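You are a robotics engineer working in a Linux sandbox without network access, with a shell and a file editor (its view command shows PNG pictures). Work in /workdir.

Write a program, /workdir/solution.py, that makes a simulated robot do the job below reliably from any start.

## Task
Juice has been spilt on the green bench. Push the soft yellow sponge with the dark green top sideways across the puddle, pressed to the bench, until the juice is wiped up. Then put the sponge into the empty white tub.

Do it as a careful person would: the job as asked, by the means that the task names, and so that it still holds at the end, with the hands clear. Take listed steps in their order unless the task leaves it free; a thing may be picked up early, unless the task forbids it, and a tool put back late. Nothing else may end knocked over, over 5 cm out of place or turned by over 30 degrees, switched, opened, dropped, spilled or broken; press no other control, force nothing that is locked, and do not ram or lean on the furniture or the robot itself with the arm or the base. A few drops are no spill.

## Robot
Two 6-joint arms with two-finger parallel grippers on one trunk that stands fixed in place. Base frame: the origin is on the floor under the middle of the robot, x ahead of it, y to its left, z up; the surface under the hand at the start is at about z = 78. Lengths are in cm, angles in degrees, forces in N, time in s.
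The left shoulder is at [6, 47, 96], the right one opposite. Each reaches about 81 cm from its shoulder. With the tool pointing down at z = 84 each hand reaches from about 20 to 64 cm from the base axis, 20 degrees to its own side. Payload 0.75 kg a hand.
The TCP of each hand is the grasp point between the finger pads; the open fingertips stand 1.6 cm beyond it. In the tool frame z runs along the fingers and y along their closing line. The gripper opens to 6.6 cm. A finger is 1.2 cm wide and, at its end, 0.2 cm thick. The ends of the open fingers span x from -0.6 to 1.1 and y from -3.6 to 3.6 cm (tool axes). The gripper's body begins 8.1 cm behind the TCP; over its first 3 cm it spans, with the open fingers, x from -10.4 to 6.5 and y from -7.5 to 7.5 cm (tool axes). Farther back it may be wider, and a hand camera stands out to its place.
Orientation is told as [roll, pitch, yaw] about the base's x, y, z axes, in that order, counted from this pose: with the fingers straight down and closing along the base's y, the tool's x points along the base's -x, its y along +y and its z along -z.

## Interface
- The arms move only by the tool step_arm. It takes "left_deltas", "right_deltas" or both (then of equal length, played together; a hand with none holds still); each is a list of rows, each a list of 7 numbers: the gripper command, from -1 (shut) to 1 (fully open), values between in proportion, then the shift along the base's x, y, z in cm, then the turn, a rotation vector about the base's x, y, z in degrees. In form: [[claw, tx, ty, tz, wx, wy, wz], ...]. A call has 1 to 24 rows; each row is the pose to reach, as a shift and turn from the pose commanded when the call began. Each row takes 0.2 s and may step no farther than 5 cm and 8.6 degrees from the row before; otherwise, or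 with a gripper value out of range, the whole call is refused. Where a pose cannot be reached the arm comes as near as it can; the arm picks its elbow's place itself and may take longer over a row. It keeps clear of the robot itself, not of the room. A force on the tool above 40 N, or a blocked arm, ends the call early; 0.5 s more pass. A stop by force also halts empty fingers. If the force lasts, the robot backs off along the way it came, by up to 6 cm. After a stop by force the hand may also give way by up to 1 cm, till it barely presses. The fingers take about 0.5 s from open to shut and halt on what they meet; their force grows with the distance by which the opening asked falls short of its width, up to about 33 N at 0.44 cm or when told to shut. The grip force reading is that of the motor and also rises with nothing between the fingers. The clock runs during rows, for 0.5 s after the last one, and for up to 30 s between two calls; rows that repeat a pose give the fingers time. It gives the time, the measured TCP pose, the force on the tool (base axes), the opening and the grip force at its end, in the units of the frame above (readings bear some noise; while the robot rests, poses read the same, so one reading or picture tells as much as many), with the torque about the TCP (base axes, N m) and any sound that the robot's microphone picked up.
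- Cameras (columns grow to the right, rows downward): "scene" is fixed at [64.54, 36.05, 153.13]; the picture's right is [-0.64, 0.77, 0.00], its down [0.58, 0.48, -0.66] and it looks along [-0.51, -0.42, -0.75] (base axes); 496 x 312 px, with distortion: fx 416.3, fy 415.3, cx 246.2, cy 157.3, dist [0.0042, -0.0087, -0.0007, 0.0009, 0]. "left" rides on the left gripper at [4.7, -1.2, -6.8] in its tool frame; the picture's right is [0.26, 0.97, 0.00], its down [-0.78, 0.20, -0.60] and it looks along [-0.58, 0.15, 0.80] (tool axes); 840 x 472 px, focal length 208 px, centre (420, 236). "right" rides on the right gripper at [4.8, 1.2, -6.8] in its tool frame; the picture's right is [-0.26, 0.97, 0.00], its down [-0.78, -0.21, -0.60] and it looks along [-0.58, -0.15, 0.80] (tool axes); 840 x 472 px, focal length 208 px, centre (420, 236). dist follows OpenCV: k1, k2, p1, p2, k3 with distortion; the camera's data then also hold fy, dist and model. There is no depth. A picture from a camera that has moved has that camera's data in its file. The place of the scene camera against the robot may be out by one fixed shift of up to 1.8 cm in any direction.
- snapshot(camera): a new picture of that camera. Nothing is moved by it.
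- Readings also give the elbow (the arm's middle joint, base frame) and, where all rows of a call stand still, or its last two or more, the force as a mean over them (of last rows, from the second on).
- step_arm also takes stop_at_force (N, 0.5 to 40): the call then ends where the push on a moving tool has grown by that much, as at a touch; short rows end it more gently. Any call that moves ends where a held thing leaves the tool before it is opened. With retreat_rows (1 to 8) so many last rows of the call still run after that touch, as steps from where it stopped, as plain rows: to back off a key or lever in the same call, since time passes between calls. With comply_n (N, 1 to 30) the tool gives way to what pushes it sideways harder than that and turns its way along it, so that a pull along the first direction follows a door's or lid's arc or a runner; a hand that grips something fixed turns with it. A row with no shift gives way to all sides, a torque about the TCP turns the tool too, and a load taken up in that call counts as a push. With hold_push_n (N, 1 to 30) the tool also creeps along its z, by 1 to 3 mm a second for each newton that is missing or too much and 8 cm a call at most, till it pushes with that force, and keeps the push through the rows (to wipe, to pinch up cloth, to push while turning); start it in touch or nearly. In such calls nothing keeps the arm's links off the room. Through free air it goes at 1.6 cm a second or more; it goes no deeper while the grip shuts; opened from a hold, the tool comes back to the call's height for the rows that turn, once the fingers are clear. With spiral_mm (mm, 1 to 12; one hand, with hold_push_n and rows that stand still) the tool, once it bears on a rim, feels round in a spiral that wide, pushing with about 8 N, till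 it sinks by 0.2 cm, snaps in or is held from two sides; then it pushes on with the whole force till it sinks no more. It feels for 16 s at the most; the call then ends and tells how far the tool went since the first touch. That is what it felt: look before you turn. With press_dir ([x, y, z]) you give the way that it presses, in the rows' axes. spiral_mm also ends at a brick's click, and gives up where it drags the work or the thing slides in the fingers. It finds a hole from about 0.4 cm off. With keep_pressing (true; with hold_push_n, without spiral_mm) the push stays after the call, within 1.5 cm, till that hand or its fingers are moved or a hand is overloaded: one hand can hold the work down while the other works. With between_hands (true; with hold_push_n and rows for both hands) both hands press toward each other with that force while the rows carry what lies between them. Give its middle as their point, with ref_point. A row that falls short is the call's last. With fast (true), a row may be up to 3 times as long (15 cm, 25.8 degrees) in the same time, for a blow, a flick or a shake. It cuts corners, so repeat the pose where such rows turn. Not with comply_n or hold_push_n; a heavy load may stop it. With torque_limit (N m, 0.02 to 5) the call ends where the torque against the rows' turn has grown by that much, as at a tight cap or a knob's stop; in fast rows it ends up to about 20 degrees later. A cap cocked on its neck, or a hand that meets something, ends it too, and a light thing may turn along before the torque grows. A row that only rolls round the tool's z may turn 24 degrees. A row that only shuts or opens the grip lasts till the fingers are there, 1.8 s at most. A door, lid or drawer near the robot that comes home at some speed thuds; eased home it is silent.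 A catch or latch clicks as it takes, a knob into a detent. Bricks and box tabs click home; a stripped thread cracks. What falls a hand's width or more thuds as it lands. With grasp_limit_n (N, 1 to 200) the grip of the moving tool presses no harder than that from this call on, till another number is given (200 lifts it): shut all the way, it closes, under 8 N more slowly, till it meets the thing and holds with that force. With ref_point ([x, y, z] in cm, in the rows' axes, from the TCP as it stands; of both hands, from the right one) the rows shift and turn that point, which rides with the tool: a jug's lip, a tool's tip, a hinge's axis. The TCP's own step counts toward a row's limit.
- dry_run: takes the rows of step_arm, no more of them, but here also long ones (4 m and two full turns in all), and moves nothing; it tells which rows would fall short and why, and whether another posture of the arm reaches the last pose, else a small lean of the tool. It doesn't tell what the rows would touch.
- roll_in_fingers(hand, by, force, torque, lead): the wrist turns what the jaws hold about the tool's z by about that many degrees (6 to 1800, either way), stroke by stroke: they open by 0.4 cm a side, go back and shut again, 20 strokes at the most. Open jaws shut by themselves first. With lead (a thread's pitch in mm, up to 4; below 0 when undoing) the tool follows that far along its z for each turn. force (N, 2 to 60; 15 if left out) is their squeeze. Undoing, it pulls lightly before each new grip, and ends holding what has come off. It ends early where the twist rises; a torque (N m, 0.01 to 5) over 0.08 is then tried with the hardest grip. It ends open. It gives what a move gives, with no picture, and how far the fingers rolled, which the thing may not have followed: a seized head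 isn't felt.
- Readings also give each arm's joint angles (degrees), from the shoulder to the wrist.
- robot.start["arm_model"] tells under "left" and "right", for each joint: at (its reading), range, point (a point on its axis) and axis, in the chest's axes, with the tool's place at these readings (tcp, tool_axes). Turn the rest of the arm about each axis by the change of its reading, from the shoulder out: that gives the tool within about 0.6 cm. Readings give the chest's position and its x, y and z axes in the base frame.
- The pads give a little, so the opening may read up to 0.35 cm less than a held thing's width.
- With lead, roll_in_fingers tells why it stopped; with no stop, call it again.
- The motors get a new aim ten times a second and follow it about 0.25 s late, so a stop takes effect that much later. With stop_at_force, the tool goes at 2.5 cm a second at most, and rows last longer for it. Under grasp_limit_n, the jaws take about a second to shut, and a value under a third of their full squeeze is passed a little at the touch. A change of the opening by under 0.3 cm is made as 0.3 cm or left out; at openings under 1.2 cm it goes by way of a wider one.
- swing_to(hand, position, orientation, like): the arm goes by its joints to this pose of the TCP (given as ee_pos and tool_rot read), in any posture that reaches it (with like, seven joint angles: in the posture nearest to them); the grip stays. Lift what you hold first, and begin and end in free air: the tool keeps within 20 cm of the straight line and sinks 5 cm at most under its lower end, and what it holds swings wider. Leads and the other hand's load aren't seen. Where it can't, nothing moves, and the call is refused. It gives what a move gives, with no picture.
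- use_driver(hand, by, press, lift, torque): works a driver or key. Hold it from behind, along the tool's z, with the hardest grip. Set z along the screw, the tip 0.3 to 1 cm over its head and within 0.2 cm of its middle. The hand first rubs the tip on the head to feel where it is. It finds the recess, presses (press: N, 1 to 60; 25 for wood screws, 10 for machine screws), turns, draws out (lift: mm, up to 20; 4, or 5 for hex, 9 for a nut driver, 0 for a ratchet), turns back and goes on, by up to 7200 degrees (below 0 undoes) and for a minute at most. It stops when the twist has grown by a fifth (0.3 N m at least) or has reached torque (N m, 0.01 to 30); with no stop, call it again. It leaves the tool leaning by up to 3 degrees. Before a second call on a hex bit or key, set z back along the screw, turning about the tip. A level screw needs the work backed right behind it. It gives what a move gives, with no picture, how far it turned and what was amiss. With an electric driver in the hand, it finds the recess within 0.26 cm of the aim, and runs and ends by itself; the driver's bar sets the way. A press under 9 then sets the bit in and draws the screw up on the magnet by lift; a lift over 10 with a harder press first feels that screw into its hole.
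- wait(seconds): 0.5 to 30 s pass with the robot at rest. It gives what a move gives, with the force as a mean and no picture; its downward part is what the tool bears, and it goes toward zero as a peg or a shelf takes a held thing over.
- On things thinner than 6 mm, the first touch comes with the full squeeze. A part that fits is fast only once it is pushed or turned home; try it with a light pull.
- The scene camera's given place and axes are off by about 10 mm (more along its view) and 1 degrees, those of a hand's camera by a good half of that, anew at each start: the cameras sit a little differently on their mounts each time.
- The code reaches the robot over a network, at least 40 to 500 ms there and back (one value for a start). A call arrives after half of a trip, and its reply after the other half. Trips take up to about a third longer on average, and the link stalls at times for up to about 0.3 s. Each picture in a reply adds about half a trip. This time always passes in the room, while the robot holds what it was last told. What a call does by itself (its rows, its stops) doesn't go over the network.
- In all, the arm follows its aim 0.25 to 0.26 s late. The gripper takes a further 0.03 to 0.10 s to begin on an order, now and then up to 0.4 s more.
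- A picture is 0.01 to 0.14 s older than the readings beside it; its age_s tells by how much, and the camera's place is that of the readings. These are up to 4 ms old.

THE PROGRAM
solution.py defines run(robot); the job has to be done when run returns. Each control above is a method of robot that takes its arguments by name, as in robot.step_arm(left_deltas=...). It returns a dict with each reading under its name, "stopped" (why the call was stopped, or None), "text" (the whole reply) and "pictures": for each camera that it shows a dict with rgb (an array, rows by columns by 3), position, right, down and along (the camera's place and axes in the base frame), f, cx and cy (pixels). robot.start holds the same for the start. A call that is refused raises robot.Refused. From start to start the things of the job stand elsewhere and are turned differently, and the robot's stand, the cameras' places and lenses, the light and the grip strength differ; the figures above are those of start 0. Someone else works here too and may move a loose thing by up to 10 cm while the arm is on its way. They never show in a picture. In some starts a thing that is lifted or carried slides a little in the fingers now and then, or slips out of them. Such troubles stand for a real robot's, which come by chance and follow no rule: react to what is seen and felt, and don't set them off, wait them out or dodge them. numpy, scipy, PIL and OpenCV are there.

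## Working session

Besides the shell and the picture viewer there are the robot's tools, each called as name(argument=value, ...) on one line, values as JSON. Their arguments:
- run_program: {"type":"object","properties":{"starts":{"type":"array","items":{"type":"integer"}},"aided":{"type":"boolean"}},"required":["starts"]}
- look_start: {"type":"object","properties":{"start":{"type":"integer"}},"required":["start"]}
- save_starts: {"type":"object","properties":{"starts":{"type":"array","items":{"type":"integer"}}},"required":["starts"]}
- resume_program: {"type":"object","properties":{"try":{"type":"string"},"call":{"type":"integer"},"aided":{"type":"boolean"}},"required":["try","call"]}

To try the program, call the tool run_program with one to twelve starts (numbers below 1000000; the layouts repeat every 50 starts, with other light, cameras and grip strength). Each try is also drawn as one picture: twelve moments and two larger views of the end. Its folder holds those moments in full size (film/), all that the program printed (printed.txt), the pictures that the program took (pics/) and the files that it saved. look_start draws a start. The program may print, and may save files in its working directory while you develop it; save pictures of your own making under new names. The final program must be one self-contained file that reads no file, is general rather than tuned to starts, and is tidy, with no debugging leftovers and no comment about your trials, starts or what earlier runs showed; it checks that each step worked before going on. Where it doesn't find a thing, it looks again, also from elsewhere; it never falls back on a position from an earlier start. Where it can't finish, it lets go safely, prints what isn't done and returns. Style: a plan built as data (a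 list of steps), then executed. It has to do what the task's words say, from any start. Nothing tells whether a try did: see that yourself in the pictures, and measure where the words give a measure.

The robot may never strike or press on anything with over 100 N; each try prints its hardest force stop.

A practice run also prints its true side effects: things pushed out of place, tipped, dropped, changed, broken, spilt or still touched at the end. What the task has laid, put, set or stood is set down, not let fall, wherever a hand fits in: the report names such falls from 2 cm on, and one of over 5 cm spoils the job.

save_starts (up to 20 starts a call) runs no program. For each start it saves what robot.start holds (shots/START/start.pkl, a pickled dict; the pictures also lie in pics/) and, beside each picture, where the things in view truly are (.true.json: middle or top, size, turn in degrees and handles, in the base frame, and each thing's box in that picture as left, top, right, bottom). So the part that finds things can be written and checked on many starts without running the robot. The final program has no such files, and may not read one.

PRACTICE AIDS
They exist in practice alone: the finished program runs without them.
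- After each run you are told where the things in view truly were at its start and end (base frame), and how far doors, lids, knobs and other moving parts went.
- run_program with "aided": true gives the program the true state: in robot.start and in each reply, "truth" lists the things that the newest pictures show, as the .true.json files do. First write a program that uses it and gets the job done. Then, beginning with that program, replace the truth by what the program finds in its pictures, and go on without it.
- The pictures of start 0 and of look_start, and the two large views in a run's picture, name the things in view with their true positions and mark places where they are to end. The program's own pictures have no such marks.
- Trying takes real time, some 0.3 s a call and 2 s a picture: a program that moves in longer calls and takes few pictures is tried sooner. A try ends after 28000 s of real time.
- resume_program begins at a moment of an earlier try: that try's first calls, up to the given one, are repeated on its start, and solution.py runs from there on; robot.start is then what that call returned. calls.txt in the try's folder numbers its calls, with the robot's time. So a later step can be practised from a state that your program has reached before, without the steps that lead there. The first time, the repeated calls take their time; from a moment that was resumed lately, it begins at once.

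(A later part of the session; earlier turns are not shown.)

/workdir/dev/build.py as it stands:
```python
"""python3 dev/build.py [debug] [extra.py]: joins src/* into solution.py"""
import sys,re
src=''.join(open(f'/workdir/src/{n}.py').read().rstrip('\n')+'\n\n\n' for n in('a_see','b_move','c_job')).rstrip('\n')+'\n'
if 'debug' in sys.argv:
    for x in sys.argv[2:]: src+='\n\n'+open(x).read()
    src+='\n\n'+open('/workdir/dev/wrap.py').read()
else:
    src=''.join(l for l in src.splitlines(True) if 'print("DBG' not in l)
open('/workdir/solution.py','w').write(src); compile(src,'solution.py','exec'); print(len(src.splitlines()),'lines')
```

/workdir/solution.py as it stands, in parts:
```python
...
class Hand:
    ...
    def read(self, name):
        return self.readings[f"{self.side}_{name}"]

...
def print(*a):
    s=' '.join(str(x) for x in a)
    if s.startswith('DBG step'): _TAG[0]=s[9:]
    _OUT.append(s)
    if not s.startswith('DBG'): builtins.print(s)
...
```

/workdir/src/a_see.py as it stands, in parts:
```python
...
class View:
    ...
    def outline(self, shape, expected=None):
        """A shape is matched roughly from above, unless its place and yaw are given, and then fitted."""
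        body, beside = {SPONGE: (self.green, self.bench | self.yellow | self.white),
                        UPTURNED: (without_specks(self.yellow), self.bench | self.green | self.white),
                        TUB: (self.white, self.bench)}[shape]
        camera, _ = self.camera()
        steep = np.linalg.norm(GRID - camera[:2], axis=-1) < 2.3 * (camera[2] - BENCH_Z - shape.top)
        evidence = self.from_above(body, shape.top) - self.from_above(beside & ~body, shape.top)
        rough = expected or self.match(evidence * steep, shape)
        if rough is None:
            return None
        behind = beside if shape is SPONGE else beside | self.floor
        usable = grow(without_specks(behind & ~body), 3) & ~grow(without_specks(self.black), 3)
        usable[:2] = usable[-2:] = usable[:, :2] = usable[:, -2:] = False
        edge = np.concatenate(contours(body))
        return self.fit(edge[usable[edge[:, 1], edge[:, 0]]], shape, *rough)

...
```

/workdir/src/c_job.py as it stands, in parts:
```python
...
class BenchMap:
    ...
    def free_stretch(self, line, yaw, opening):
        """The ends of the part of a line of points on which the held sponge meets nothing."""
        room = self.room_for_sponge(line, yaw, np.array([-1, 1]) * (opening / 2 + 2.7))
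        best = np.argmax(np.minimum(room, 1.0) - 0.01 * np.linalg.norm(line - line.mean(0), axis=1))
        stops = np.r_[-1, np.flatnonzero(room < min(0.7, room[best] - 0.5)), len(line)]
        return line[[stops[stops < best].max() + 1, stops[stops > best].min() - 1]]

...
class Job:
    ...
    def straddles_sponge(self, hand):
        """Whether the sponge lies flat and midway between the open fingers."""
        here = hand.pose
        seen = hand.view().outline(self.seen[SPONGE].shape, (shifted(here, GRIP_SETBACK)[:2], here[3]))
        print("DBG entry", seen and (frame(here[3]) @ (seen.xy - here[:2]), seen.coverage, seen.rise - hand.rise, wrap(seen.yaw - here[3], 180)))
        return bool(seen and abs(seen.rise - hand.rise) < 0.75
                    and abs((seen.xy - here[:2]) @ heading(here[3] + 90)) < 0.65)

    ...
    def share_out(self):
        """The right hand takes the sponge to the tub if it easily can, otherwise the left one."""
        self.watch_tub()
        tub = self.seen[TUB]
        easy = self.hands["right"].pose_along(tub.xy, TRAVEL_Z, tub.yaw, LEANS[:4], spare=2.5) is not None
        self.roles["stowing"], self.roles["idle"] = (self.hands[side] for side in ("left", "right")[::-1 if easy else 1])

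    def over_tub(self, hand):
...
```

run_program(starts=[53,103,116], aided=true)

```text
start 53: the program ran to its end; ended at 167 s after 133 calls; force stops 0; side effects: none; picture: runs/016_start53/film.png
truly, at the start (base frame, cm): sponge middle [32.5, -23.6, 79.6]; spare tub middle [35.2, 18.0, 80.7], turned 163.0 degrees; hinge lug middle [54.2, 19.3, 79.8], turned 56.0 degrees; rubber stamp middle [54.0, -20.0, 81.9], turned -90.0 degrees; hinge lug middle [54.2, 21.0, 79.4], turned -39.0 degrees; hinge lug middle [54.8, 25.5, 79.2], turned 116.0 degrees; hinge lug middle [55.8, 20.7, 79.2], turned 178.0 degrees; hinge lug middle [55.7, 22.9, 79.2], turned 125.0 degrees; hinge lug middle [55.8, 26.1, 80.1], turned -62.0 degrees; hinge lug middle [57.9, 18.1, 79.2], turned -18.0 degrees; hinge lug middle [54.7, 27.3, 78.6], turned -112.0 degrees; hinge lug middle [59.0, 17.7, 79.5], turned 93.0 degrees; hinge lug middle [58.1, 22.4, 80.3], turned -43.0 degrees; hinge lug middle [58.4, 21.5, 79.4], turned 1.0 degrees; hinge lug middle [59.0, 18.1, 79.8], turned 178.0 degrees; hinge lug middle [56.8, 25.2, 78.5], turned -178.0 degrees
truly, at the end (base frame, cm): sponge middle [35.8, 18.1, 80.0]; spare tub middle [35.2, 18.0, 80.7], turned 163.0 degrees; hinge lug middle [54.2, 30.0, 79.7], turned 165.0 degrees; ink pad middle [54.6, -34.0, 78.9], turned 90.0 degrees; rubber stamp middle [54.0, -20.0, 81.9], turned -90.0 degrees; hinge lug middle [54.7, 27.3, 78.6], turned -112.0 degrees; hinge lug middle [54.8, 25.5, 79.2], turned 116.0 degrees; hinge lug middle [55.8, 26.1, 80.1], turned -62.0 degrees; hinge lug middle [56.0, 29.5, 80.0], turned 118.0 degrees; hinge lug middle [55.6, 31.7, 79.9], turned -76.0 degrees; hinge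 lug middle [56.0, 34.8, 78.9], turned -92.0 degrees; hinge lug middle [54.2, 21.0, 79.4], turned -39.0 degrees; hinge lug middle [54.2, 19.3, 79.8], turned 56.0 degrees; hinge lug middle [56.5, 28.0, 78.6], turned 100.0 degrees; hinge lug middle [56.4, 30.0, 79.2], turned -140.0 degrees; hinge lug middle [56.8, 25.2, 78.5], turned -178.0 degrees
truly, parts that move: ink pad lid turns from 0 (shut) to 180 (open) degrees: 180 at the start, 180 to 180 on the way, 180 at the end
FAULT slip_tub
Could not put the sponge into the tub: the sponge is not in the left hand.
The juice is wiped up and the sponge is in the tub.

start 103: the program ran to its end; ended at 136 s after 97 calls; force stops 0; side effects: none; picture: runs/016_start103/film.png
truly, at the start (base frame, cm): sponge middle [32.5, -23.6, 79.6]; spare tub middle [35.2, 18.0, 80.7], turned 163.0 degrees; hinge lug middle [58.1, 22.4, 80.3], turned -43.0 degrees; hinge lug middle [58.4, 21.5, 79.4], turned 1.0 degrees; hinge lug middle [59.0, 18.1, 79.8], turned 178.0 degrees; white paper scrap middle [59.5, 9.5, 78.1], its own corners [[63.5, 8.6, 78.0], [61.4, 13.1, 78.0], [55.5, 10.4, 78.0], [57.6, 5.9, 78.0]], 100% lying open; hinge lug middle [59.7, 19.7, 79.8], turned 20.0 degrees; hinge lug middle [58.9, 22.6, 78.6], turned 169.0 degrees; rubber stamp middle [54.0, -20.0, 81.9], turned -90.0 degrees; turquoise parts tub middle [59.7, 25.8, 81.7], turned 82.0 degrees; hinge lug middle [58.8, 24.7, 79.6], turned -165.0 degrees; hinge lug middle [62.2, 18.5, 78.5], turned 28.0 degrees; hinge lug middle [58.4, 25.8, 79.2], turned -86.0 degrees; hinge lug middle [59.4, 25.1, 79.2], turned -164.0 degrees; hinge lug middle [63.1, 16.8, 78.6], turned 111.0 degrees; hinge lug middle [63.3, 18.0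, 79.4], turned 173.0 degrees
truly, at the end (base frame, cm): sponge middle [35.8, 19.0, 80.0]; spare tub middle [35.2, 18.0, 80.7], turned 163.0 degrees; ink pad middle [54.6, -34.0, 78.9], turned 90.0 degrees; rubber stamp middle [54.0, -20.0, 81.9], turned -90.0 degrees; hinge lug middle [59.1, 30.8, 79.8], turned -39.0 degrees; turquoise parts tub middle [59.7, 25.8, 81.7], turned 82.0 degrees; hinge lug middle [58.4, 25.8, 79.2], turned -86.0 degrees; hinge lug middle [59.4, 25.1, 79.2], turned -164.0 degrees; hinge lug middle [60.0, 29.4, 79.4], turned -65.0 degrees; hinge lug middle [60.1, 31.3, 79.2], turned -72.0 degrees; ink pad lid middle [62.0, -34.0, 79.5], turned to 180.0 degrees (shut 0.0, open 180.0); hinge lug middle [60.7, 32.4, 79.7], turned 171.0 degrees; hinge lug middle [60.6, 34.2, 79.8], turned -125.0 degrees; hinge lug middle [62.5, 29.9, 79.8], turned -13.0 degrees; hinge lug middle [62.2, 27.6, 79.3], turned -129.0 degrees; hinge lug middle [59.0, 17.7, 79.5], turned 93.0 degrees
truly, parts that move: ink pad lid turns from 0 (shut) to 180 (open) degrees: 180 at the start, 180 to 180 on the way, 180 at the end
FAULT slip_tub2
Could not put the sponge into the tub: the sponge is not in the left hand.
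The juice is wiped up and the sponge is in the tub.

start 116: the program ran to its end; ended at 155 s after 97 calls; force stops 0; side effects: none; picture: runs/016_start116/film.png
truly, at the start (base frame, cm): sponge middle [37.2, -24.1, 79.6]; spare tub middle [32.1, 16.6, 80.7], turned -55.0 degrees; rubber stamp middle [54.0, -25.0, 81.9], turned -90.0 degrees; hinge lug middle [58.1, 17.4, 80.3], turned -43.0 degrees; hinge lug middle [59.0, 13.1, 79.8], turned 178.0 degrees; white paper scrap middle [59.5, 4.5, 78.1], its own corners [[63.5, 3.6, 78.0], [61.4, 8.1, 78.0], [55.5, 5.4, 78.0], [57.6, 0.9, 78.0]], 100% lying open; hinge lug middle [59.7, 14.7, 79.8], turned 20.0 degrees; turquoise parts tub middle [59.7, 20.8, 81.7], turned 82.0 degrees; ink pad middle [54.6, -39.0, 78.9], turned 90.0 degrees; hinge lug middle [58.8, 19.7, 79.6], turned -165.0 degrees
truly, at the end (base frame, cm): sponge middle [32.8, 16.2, 80.0]; spare tub middle [32.2, 16.8, 80.7], turned -55.0 degrees; rubber stamp middle [54.0, -25.0, 81.9], turned -90.0 degrees; hinge lug middle [56.0, 29.8, 78.9], turned -92.0 degrees; ink pad middle [54.6, -39.0, 78.9], turned 90.0 degrees; turquoise parts tub middle [59.7, 20.8, 81.7], turned 82.0 degrees; hinge lug middle [60.0, 24.4, 79.4], turned -65.0 degrees; hinge lug middle [60.6, 29.2, 79.8], turned -125.0 degrees; hinge lug middle [60.7, 27.4, 79.7], turned 171.0 degrees; hinge lug middle [62.5, 24.9, 79.8], turned -13.0 degrees; hinge lug middle [62.2, 22.6, 79.3], turned -129.0 degrees; ink pad lid middle [62.0, -39.0, 79.5], turned to 180.0 degrees (shut 0.0, open 180.0); hinge lug middle [63.4, 25.5, 78.6], turned -75.0 degrees; hinge lug middle [59.7, 44.6, 79.3], turned 98.0 degrees; hinge lug middle [63.1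, 20.1, 79.3], turned -24.0 degrees; hinge lug middle [63.1, 40.8, 79.2], turned 4.0 degrees
truly, parts that move: ink pad lid turns from 0 (shut) to 180 (open) degrees: 180 at the start, 180 to 180 on the way, 180 at the end
FAULT tub_side
The juice is wiped up and the sponge is in the tub.
```

```bash
cd /workdir; grep 'DBG s\|DBG entry\|Could\|DBG in tub\|DBG between' runs/016_start53/trace.txt | cut -c1-200 | tail -22; python3 dev/build.py; awk 'length>120{print FILENAME": "FNR": "length}' solution.py; python3 -m pyflakes solution.py 2>&1 | head; python3 - <<'E'
import re,ast
s=open('/workdir/solution.py').read(); t=ast.parse(s)
names=set()
for n in ast.walk(t):
    if isinstance(n,(ast.FunctionDef,ast.ClassDef)): names.add(n.name)
    if isinstance(n,ast.Assign):
        for x in ast.walk(n):
            if isinstance(x,ast.Name) and isinstance(x.ctx,ast.Store): names.add(x.id)
            if isinstance(x,ast.Attribute) and isinstance(x.ctx,ast.Store): names.add(x.attr)
print([n for n in names if len(re.findall(r'\b'+n+r'\b',s))<2])
E
```

```text
DBG sight sponge Sighting(shape=Shape(name='sponge', length=9.4, width=6.4, corner=0.8, top=3.2, skirt=0.2, band=3.3), xy=array([28.51, -1.04]), yaw=np.float64(91.9030890593754), coverage=1.0, tilt=ar
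DBG entry (array([ 1.01, -0.13]), 0.8611111111111112, np.float64(0.07123512832137423), np.float64(-1.9519289884600255))
DBG step put the sponge into the tub
Could not put the sponge into the tub: the sponge is not in the left hand.
DBG step choose the hand for the tub
DBG step clear the other hand
DBG step look into the tub
DBG sight white tub Sighting(shape=Shape(name='white tub', length=16.6, width=12.55, corner=2.6, top=5.45, skirt=0.6, band=1.7), xy=array([35.81, 17.58]), yaw=np.float64(162.24353271081748), coverage=
DBG in tub 0.0 0.0
DBG step find the sponge again
DBG sight sponge Sighting(shape=Shape(name='upturned sponge', length=9.4, width=6.4, corner=0.8, top=3.2, skirt=2.3, band=3.3), xy=array([26.45,  3.61]), yaw=np.float64(137.3081867817645), coverage=0.
DBG sight sponge Sighting(shape=Shape(name='upturned sponge', length=9.4, width=6.4, corner=0.8, top=3.2, skirt=2.3, band=3.3), xy=array([26.19,  4.  ]), yaw=np.float64(137.11598421373827), coverage=0
DBG step take the sponge up
DBG sight sponge Sighting(shape=Shape(name='upturned sponge', length=9.4, width=6.4, corner=0.8, top=3.2, skirt=2.3, band=3.3), xy=array([26.1 ,  4.34]), yaw=np.float64(137.4653496782676), coverage=0.
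DBG sight sponge Sighting(shape=Shape(name='upturned sponge', length=9.4, width=6.4, corner=0.8, top=3.2, skirt=2.3, band=3.3), xy=array([26.09,  4.38]), yaw=np.float64(137.6442001840955), coverage=0.
DBG entry (array([0.87, 0.03]), 0.8611111111111112, np.float64(0.07039269441060295), np.float64(2.7575423311212717))
DBG step put the sponge into the tub
DBG between 0.0
DBG step check that the sponge is in the tub
DBG sight white tub Sighting(shape=Shape(name='white tub', length=16.6, width=12.55, corner=2.6, top=5.45, skirt=0.6, band=1.7), xy=array([35.72, 17.7 ]), yaw=np.float64(162.2528360930763), coverage=0
DBG in tub 55.499023 0.0
DBG step withdraw
1059 lines
solution.py: 923: 123
solution.py: 935: 121
python3.13: No module named pyflakes
['run']
```

View /workdir/runs/016_start53/film.png

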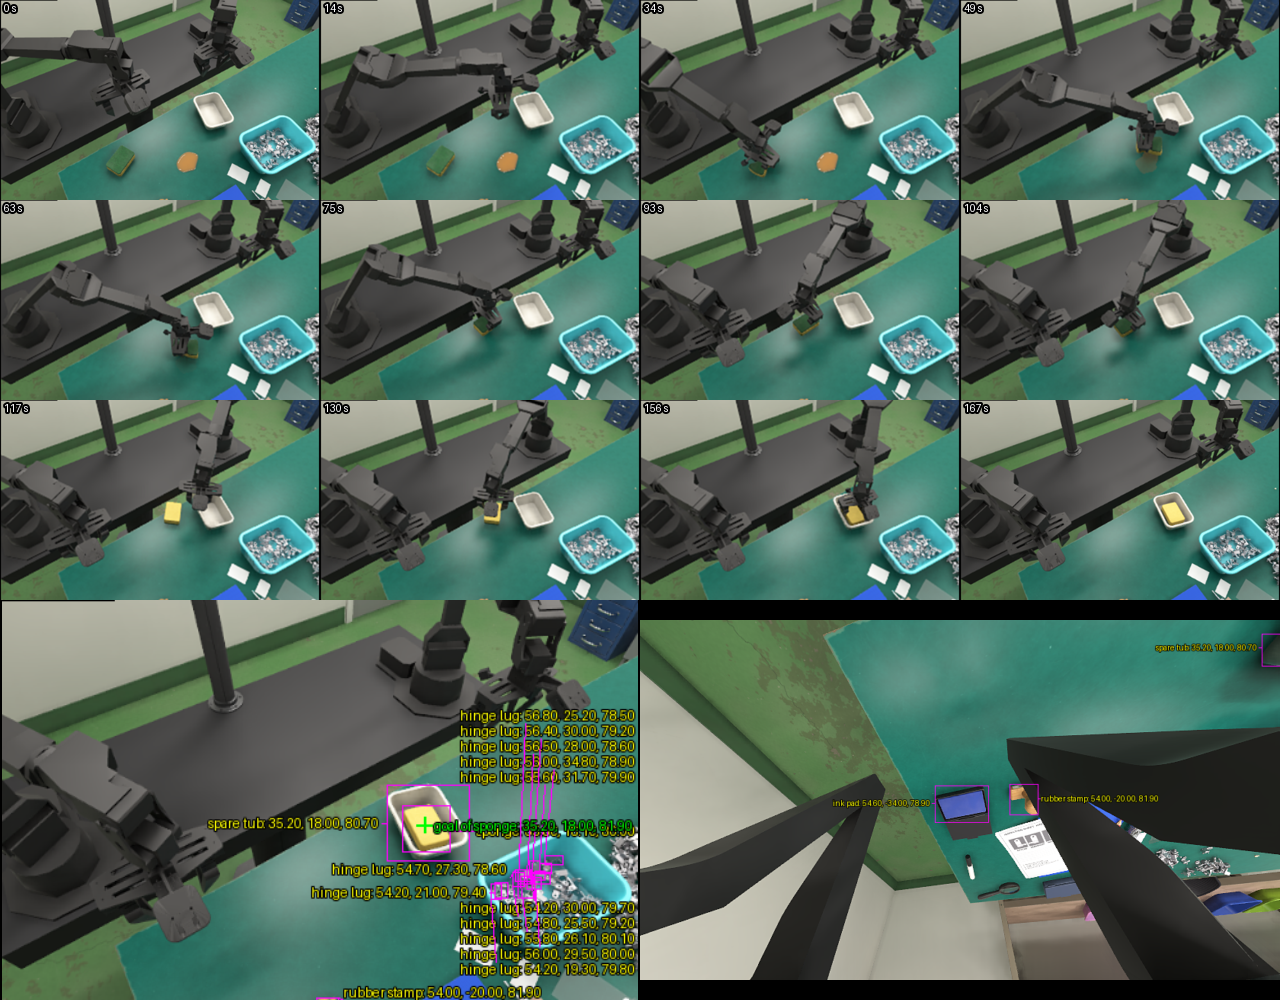

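```bash
cd /workdir; python3 - <<'E'
def rep(a,b):
    global s
    assert s.count(a)==1,(a,s.count(a)); s=s.replace(a,b)
p='/workdir/src/a_see.py'; s=open(p).read()
rep('''        if rough is None:
            return None
        behind''','''        if rough is None or not body.any():
            return None
        behind''')
open(p,'w').write(s)
p='/workdir/src/c_job.py'; s=open(p).read()
rep('''            here = hand.pose
            ends = sorted(self.bench.free_stretch(lane, yaw, hand.opening), key=lambda end: np.linalg.norm(end - here[:2]))
''','''            here, ends = hand.pose, self.bench.free_stretch(lane, yaw, hand.opening)
            ends = sorted(ends, key=lambda end: np.linalg.norm(end - here[:2]))
''')
rep('''        self.roles["stowing"], self.roles["idle"] = (self.hands[side] for side in ("left", "right")[::-1 if easy else 1])
''','''        stowing, idle = ("right", "left") if easy else ("left", "right")
        self.roles.update(stowing=self.hands[stowing], idle=self.hands[idle])
''')
open(p,'w').write(s)
E
python3 dev/build.py debug; python3 dev/fake.py 13 | tail -3; python3 dev/build.py; awk 'length>120{print FILENAME": "FNR": "length}' solution.py; grep -n 'DBG\|open(\|pickle\|truth' solution.py; cp solution.py dev/keep/v3_clean.py; sed -n 1,16p solution.py
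```

```text
1105 lines
The juice is wiped up and the sponge is in the tub.
13 96.8 [ 34.86  19.28 -69.  ] [ 34.3  19.5 -69. ]

1060 lines
"""Wipe the spilt juice up with the sponge, then put the sponge into the white tub.

The right hand takes the sponge, wipes, and sets it down. Once the bench is seen to be dry, the hand
that reaches the tub takes the sponge there. Lengths are in cm, angles in degrees.
"""
from dataclasses import dataclass

import cv2
import numpy as np
from scipy.ndimage import distance_transform_edt, map_coordinates
from scipy.optimize import least_squares
from scipy.spatial.transform import Rotation

BENCH_Z = 78.0
CELL = 0.5                      # raster over the part of the bench that the arms can work on
GRID = np.stack(np.meshgrid(np.arange(12, 72, CELL), np.arange(-56, 56, CELL), indexing="ij"), -1)
```

run_program(starts=[57,69,110,115], aided=false)

```text
start 57: the program ran to its end; ended at 130 s after 95 calls; force stops 0; side effects: none; picture: runs/017_start57/film.png
truly, at the start (base frame, cm): sponge middle [40.7, -28.6, 79.6]; spare tub middle [39.4, 14.6, 80.7], turned 68.0 degrees; hinge lug middle [59.2, 19.3, 79.8], turned 56.0 degrees; hinge lug middle [59.2, 21.0, 79.4], turned -39.0 degrees; hinge lug middle [60.8, 20.7, 79.2], turned 178.0 degrees; hinge lug middle [60.7, 22.9, 79.2], turned 125.0 degrees; hinge lug middle [59.8, 25.5, 79.2], turned 116.0 degrees; white paper scrap middle [64.5, 9.5, 78.1], its own corners [[68.5, 8.6, 78.0], [66.4, 13.1, 78.0], [60.5, 10.4, 78.0], [62.6, 5.9, 78.0]], 100% lying open; hinge lug middle [60.8, 26.1, 80.1], turned -62.0 degrees; hinge lug middle [63.4, 21.5, 79.4], turned 1.0 degrees; hinge lug middle [64.0, 18.1, 79.8], turned 178.0 degrees; hinge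 lug middle [63.1, 22.4, 80.3], turned -43.0 degrees; hinge lug middle [59.7, 27.3, 78.6], turned -112.0 degrees; hinge lug middle [64.7, 19.7, 79.8], turned 20.0 degrees; hinge lug middle [61.8, 25.2, 78.5], turned -178.0 degrees; hinge lug middle [63.9, 22.6, 78.6], turned 169.0 degrees
truly, at the end (base frame, cm): sponge middle [39.0, 13.8, 80.0]; spare tub middle [39.4, 14.6, 80.7], turned 68.0 degrees; hinge lug middle [59.2, 30.0, 79.7], turned 165.0 degrees; hinge lug middle [59.7, 27.3, 78.6], turned -112.0 degrees; hinge lug middle [59.8, 25.5, 79.2], turned 116.0 degrees; hinge lug middle [60.8, 26.1, 80.1], turned -62.0 degrees; hinge lug middle [61.0, 29.5, 80.0], turned 118.0 degrees; hinge lug middle [60.6, 31.7, 79.9], turned -76.0 degrees; hinge lug middle [61.0, 34.8, 78.9], turned -92.0 degrees; hinge lug middle [59.2, 21.0, 79.4], turned -39.0 degrees; hinge lug middle [59.2, 19.3, 79.8], turned 56.0 degrees; ink pad middle [59.6, -34.0, 78.9], turned 90.0 degrees; hinge lug middle [61.5, 28.0, 78.6], turned 100.0 degrees; rubber stamp middle [59.0, -20.0, 81.9], turned -90.0 degrees; hinge lug middle [61.4, 30.0, 79.2], turned -140.0 degrees; hinge lug middle [60.7, 22.9, 79.2], turned 125.0 degrees
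truly, parts that move: ink pad lid turns from 0 (shut) to 180 (open) degrees: 180 at the start, 180 to 180 on the way, 180 at the end
The juice is wiped up and the sponge is in the tub.

start 69: the program ran to its end; ended at 127 s after 100 calls; force stops 0; side effects: none; picture: runs/017_start69/film.png
truly, at the start (base frame, cm): sponge middle [42.0, -20.5, 79.6]; spare tub middle [36.3, 16.0, 80.7], turned -134.0 degrees; rubber stamp middle [54.0, -20.0, 81.9], turned -90.0 degrees; ink pad middle [54.6, -34.0, 78.9], turned 90.0 degrees; hinge lug middle [54.2, 19.3, 79.8], turned 56.0 degrees; hinge lug middle [54.4, 18.1, 78.6], turned 59.0 degrees; hinge lug middle [54.2, 21.0, 79.4], turned -39.0 degrees; hinge lug middle [54.8, 25.5, 79.2], turned 116.0 degrees; hinge lug middle [55.8, 20.7, 79.2], turned 178.0 degrees; hinge lug middle [55.7, 22.9, 79.2], turned 125.0 degrees; hinge lug middle [57.9, 18.1, 79.2], turned -18.0 degrees; hinge lug middle [55.8, 26.1, 80.1], turned -62.0 degrees; hinge lug middle [59.0, 17.7, 79.5], turned 93.0 degrees; hinge lug middle [54.7, 27.3, 78.6], turned -112.0 degrees; hinge lug middle [58.1, 22.4, 80.3], turned -43.0 degrees; hinge lug middle [58.4, 21.5, 79.4], turned 1.0 degrees
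truly, at the end (base frame, cm): sponge middle [36.6, 17.0, 80.0]; spare tub middle [35.8, 16.2, 80.7], turned -133.0 degrees; hinge lug middle [54.2, 30.0, 79.7], turned 165.0 degrees; hinge lug middle [54.7, 27.3, 78.6], turned -112.0 degrees; hinge lug middle [54.8, 25.5, 79.2], turned 116.0 degrees; hinge lug middle [55.8, 26.1, 80.1], turned -62.0 degrees; ink pad middle [54.6, -34.0, 78.9], turned 90.0 degrees; hinge lug middle [54.2, 21.0, 79.4], turned -39.0 degrees; rubber stamp middle [54.0, -20.0, 81.9], turned -90.0 degrees; hinge lug middle [54.2, 19.3, 79.8], turned 56.0 degrees; hinge lug middle [56.8, 25.2, 78.5], turned -178.0 degrees; hinge lug middle [55.7, 22.9, 79.2], turned 125.0 degrees; hinge lug middle [59.1, 30.8, 79.8], turned -39.0 degrees; turquoise parts tub middle [59.7, 25.8, 81.7], turned 82.0 degrees; hinge lug middle [54.4, 18.1, 78.6], turned 59.0 degrees; hinge lug middle [58.6, 33.5, 78.5], turned -130.0 degrees
truly, parts that move: ink pad lid turns from 0 (shut) to 180 (open) degrees: 180 at the start, 180 to 180 on the way, 180 at the end
The juice is wiped up and the sponge is in the tub.

start 110: the program ran to its end; ended at 128 s after 98 calls; force stops 0; side effects: none; picture: runs/017_start110/film.png
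truly, at the start (base frame, cm): sponge middle [33.9, -17.8, 79.6]; spare tub middle [35.9, 17.0, 80.7], turned 47.0 degrees; rubber stamp middle [54.0, -25.0, 81.9], turned -90.0 degrees; hinge lug middle [54.2, 14.3, 79.8], turned 56.0 degrees; hinge lug middle [54.4, 13.1, 78.6], turned 59.0 degrees; hinge lug middle [54.2, 16.0, 79.4], turned -39.0 degrees; hinge lug middle [54.8, 20.5, 79.2], turned 116.0 degrees; hinge lug middle [55.7, 17.9, 79.2], turned 125.0 degrees; hinge lug middle [55.8, 15.7, 79.2], turned 178.0 degrees; hinge lug middle [57.9, 13.1, 79.2], turned -18.0 degrees; hinge lug middle [58.1, 17.4, 80.3], turned -43.0 degrees; hinge lug middle [59.0, 12.7, 79.5], turned 93.0 degrees; hinge lug middle [58.4, 16.5, 79.4], turned 1.0 degrees; hinge lug middle [56.0, 24.5, 80.0], turned 118.0 degrees; hinge lug middle [59.0, 13.1, 79.8], turned 178.0 degrees; hinge lug middle [59.7, 14.7, 79.8], turned 20.0 degrees
truly, at the end (base frame, cm): sponge middle [35.2, 16.3, 80.0]; spare tub middle [35.9, 17.0, 80.7], turned 47.0 degrees; rubber stamp middle [54.0, -25.0, 81.9], turned -90.0 degrees; hinge lug middle [56.0, 24.5, 80.0], turned 118.0 degrees; hinge lug middle [54.8, 20.5, 79.2], turned 116.0 degrees; ink pad middle [54.6, -39.0, 78.9], turned 90.0 degrees; hinge lug middle [59.1, 25.8, 79.8], turned -39.0 degrees; hinge lug middle [54.2, 16.0, 79.4], turned -39.0 degrees; hinge lug middle [54.2, 14.3, 79.8], turned 56.0 degrees; hinge lug middle [55.7, 17.9, 79.2], turned 125.0 degrees; turquoise parts tub middle [59.7, 20.8, 81.7], turned 82.0 degrees; hinge lug middle [60.0, 24.4, 79.4], turned -65.0 degrees; hinge lug middle [60.1, 26.3, 79.2], turned -72.0 degrees; hinge lug middle [60.6, 29.2, 79.8], turned -125.0 degrees;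 hinge lug middle [60.7, 27.4, 79.7], turned 171.0 degrees; hinge lug middle [54.4, 13.1, 78.6], turned 59.0 degrees
truly, parts that move: ink pad lid turns from 0 (shut) to 180 (open) degrees: 180 at the start, 180 to 180 on the way, 180 at the end
The juice is wiped up and the sponge is in the tub.

start 115: the program ran to its end; ended at 124 s after 94 calls; force stops 0; side effects: none; picture: runs/017_start115/film.png
truly, at the start (base frame, cm): sponge middle [32.2, -15.9, 79.6]; spare tub middle [31.7, 14.6, 80.7], turned -67.0 degrees; rubber stamp middle [54.0, -20.0, 81.9], turned -90.0 degrees; ink pad middle [54.6, -34.0, 78.9], turned 90.0 degrees; white paper scrap middle [59.5, 9.5, 78.1], its own corners [[63.5, 8.6, 78.0], [61.4, 13.1, 78.0], [55.5, 10.4, 78.0], [57.6, 5.9, 78.0]], 100% lying open; ink pad lid middle [62.0, -34.0, 79.5], turned to 180.0 degrees (shut 0.0, open 180.0); hinge lug middle [58.1, 22.4, 80.3], turned -43.0 degrees; hinge lug middle [58.4, 21.5, 79.4], turned 1.0 degrees; hinge lug middle [59.0, 18.1, 79.8], turned 178.0 degrees
truly, at the end (base frame, cm): sponge middle [31.9, 13.8, 80.0]; spare tub middle [31.6, 14.6, 80.7], turned -67.0 degrees; hinge lug middle [56.0, 34.8, 78.9], turned -92.0 degrees; rubber stamp middle [54.0, -20.0, 81.9], turned -90.0 degrees; ink pad middle [54.6, -34.0, 78.9], turned 90.0 degrees; turquoise parts tub middle [59.7, 25.8, 81.7], turned 82.0 degrees; hinge lug middle [58.8, 24.7, 79.6], turned -165.0 degrees; hinge lug middle [59.4, 25.1, 79.2], turned -164.0 degrees; hinge lug middle [60.0, 29.4, 79.4], turned -65.0 degrees; hinge lug middle [58.9, 22.6, 78.6], turned 169.0 degrees; hinge lug middle [60.1, 31.3, 79.2], turned -72.0 degrees; hinge lug middle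 [60.7, 32.4, 79.7], turned 171.0 degrees; hinge lug middle [60.6, 34.2, 79.8], turned -125.0 degrees; hinge lug middle [62.5, 29.9, 79.8], turned -13.0 degrees; hinge lug middle [62.2, 27.6, 79.3], turned -129.0 degrees; hinge lug middle [62.1, 26.6, 78.6], turned -129.0 degrees
truly, parts that move: ink pad lid turns from 0 (shut) to 180 (open) degrees: 180 at the start, 180 to 180 on the way, 180 at the end
The juice is wiped up and the sponge is in the tub.
```

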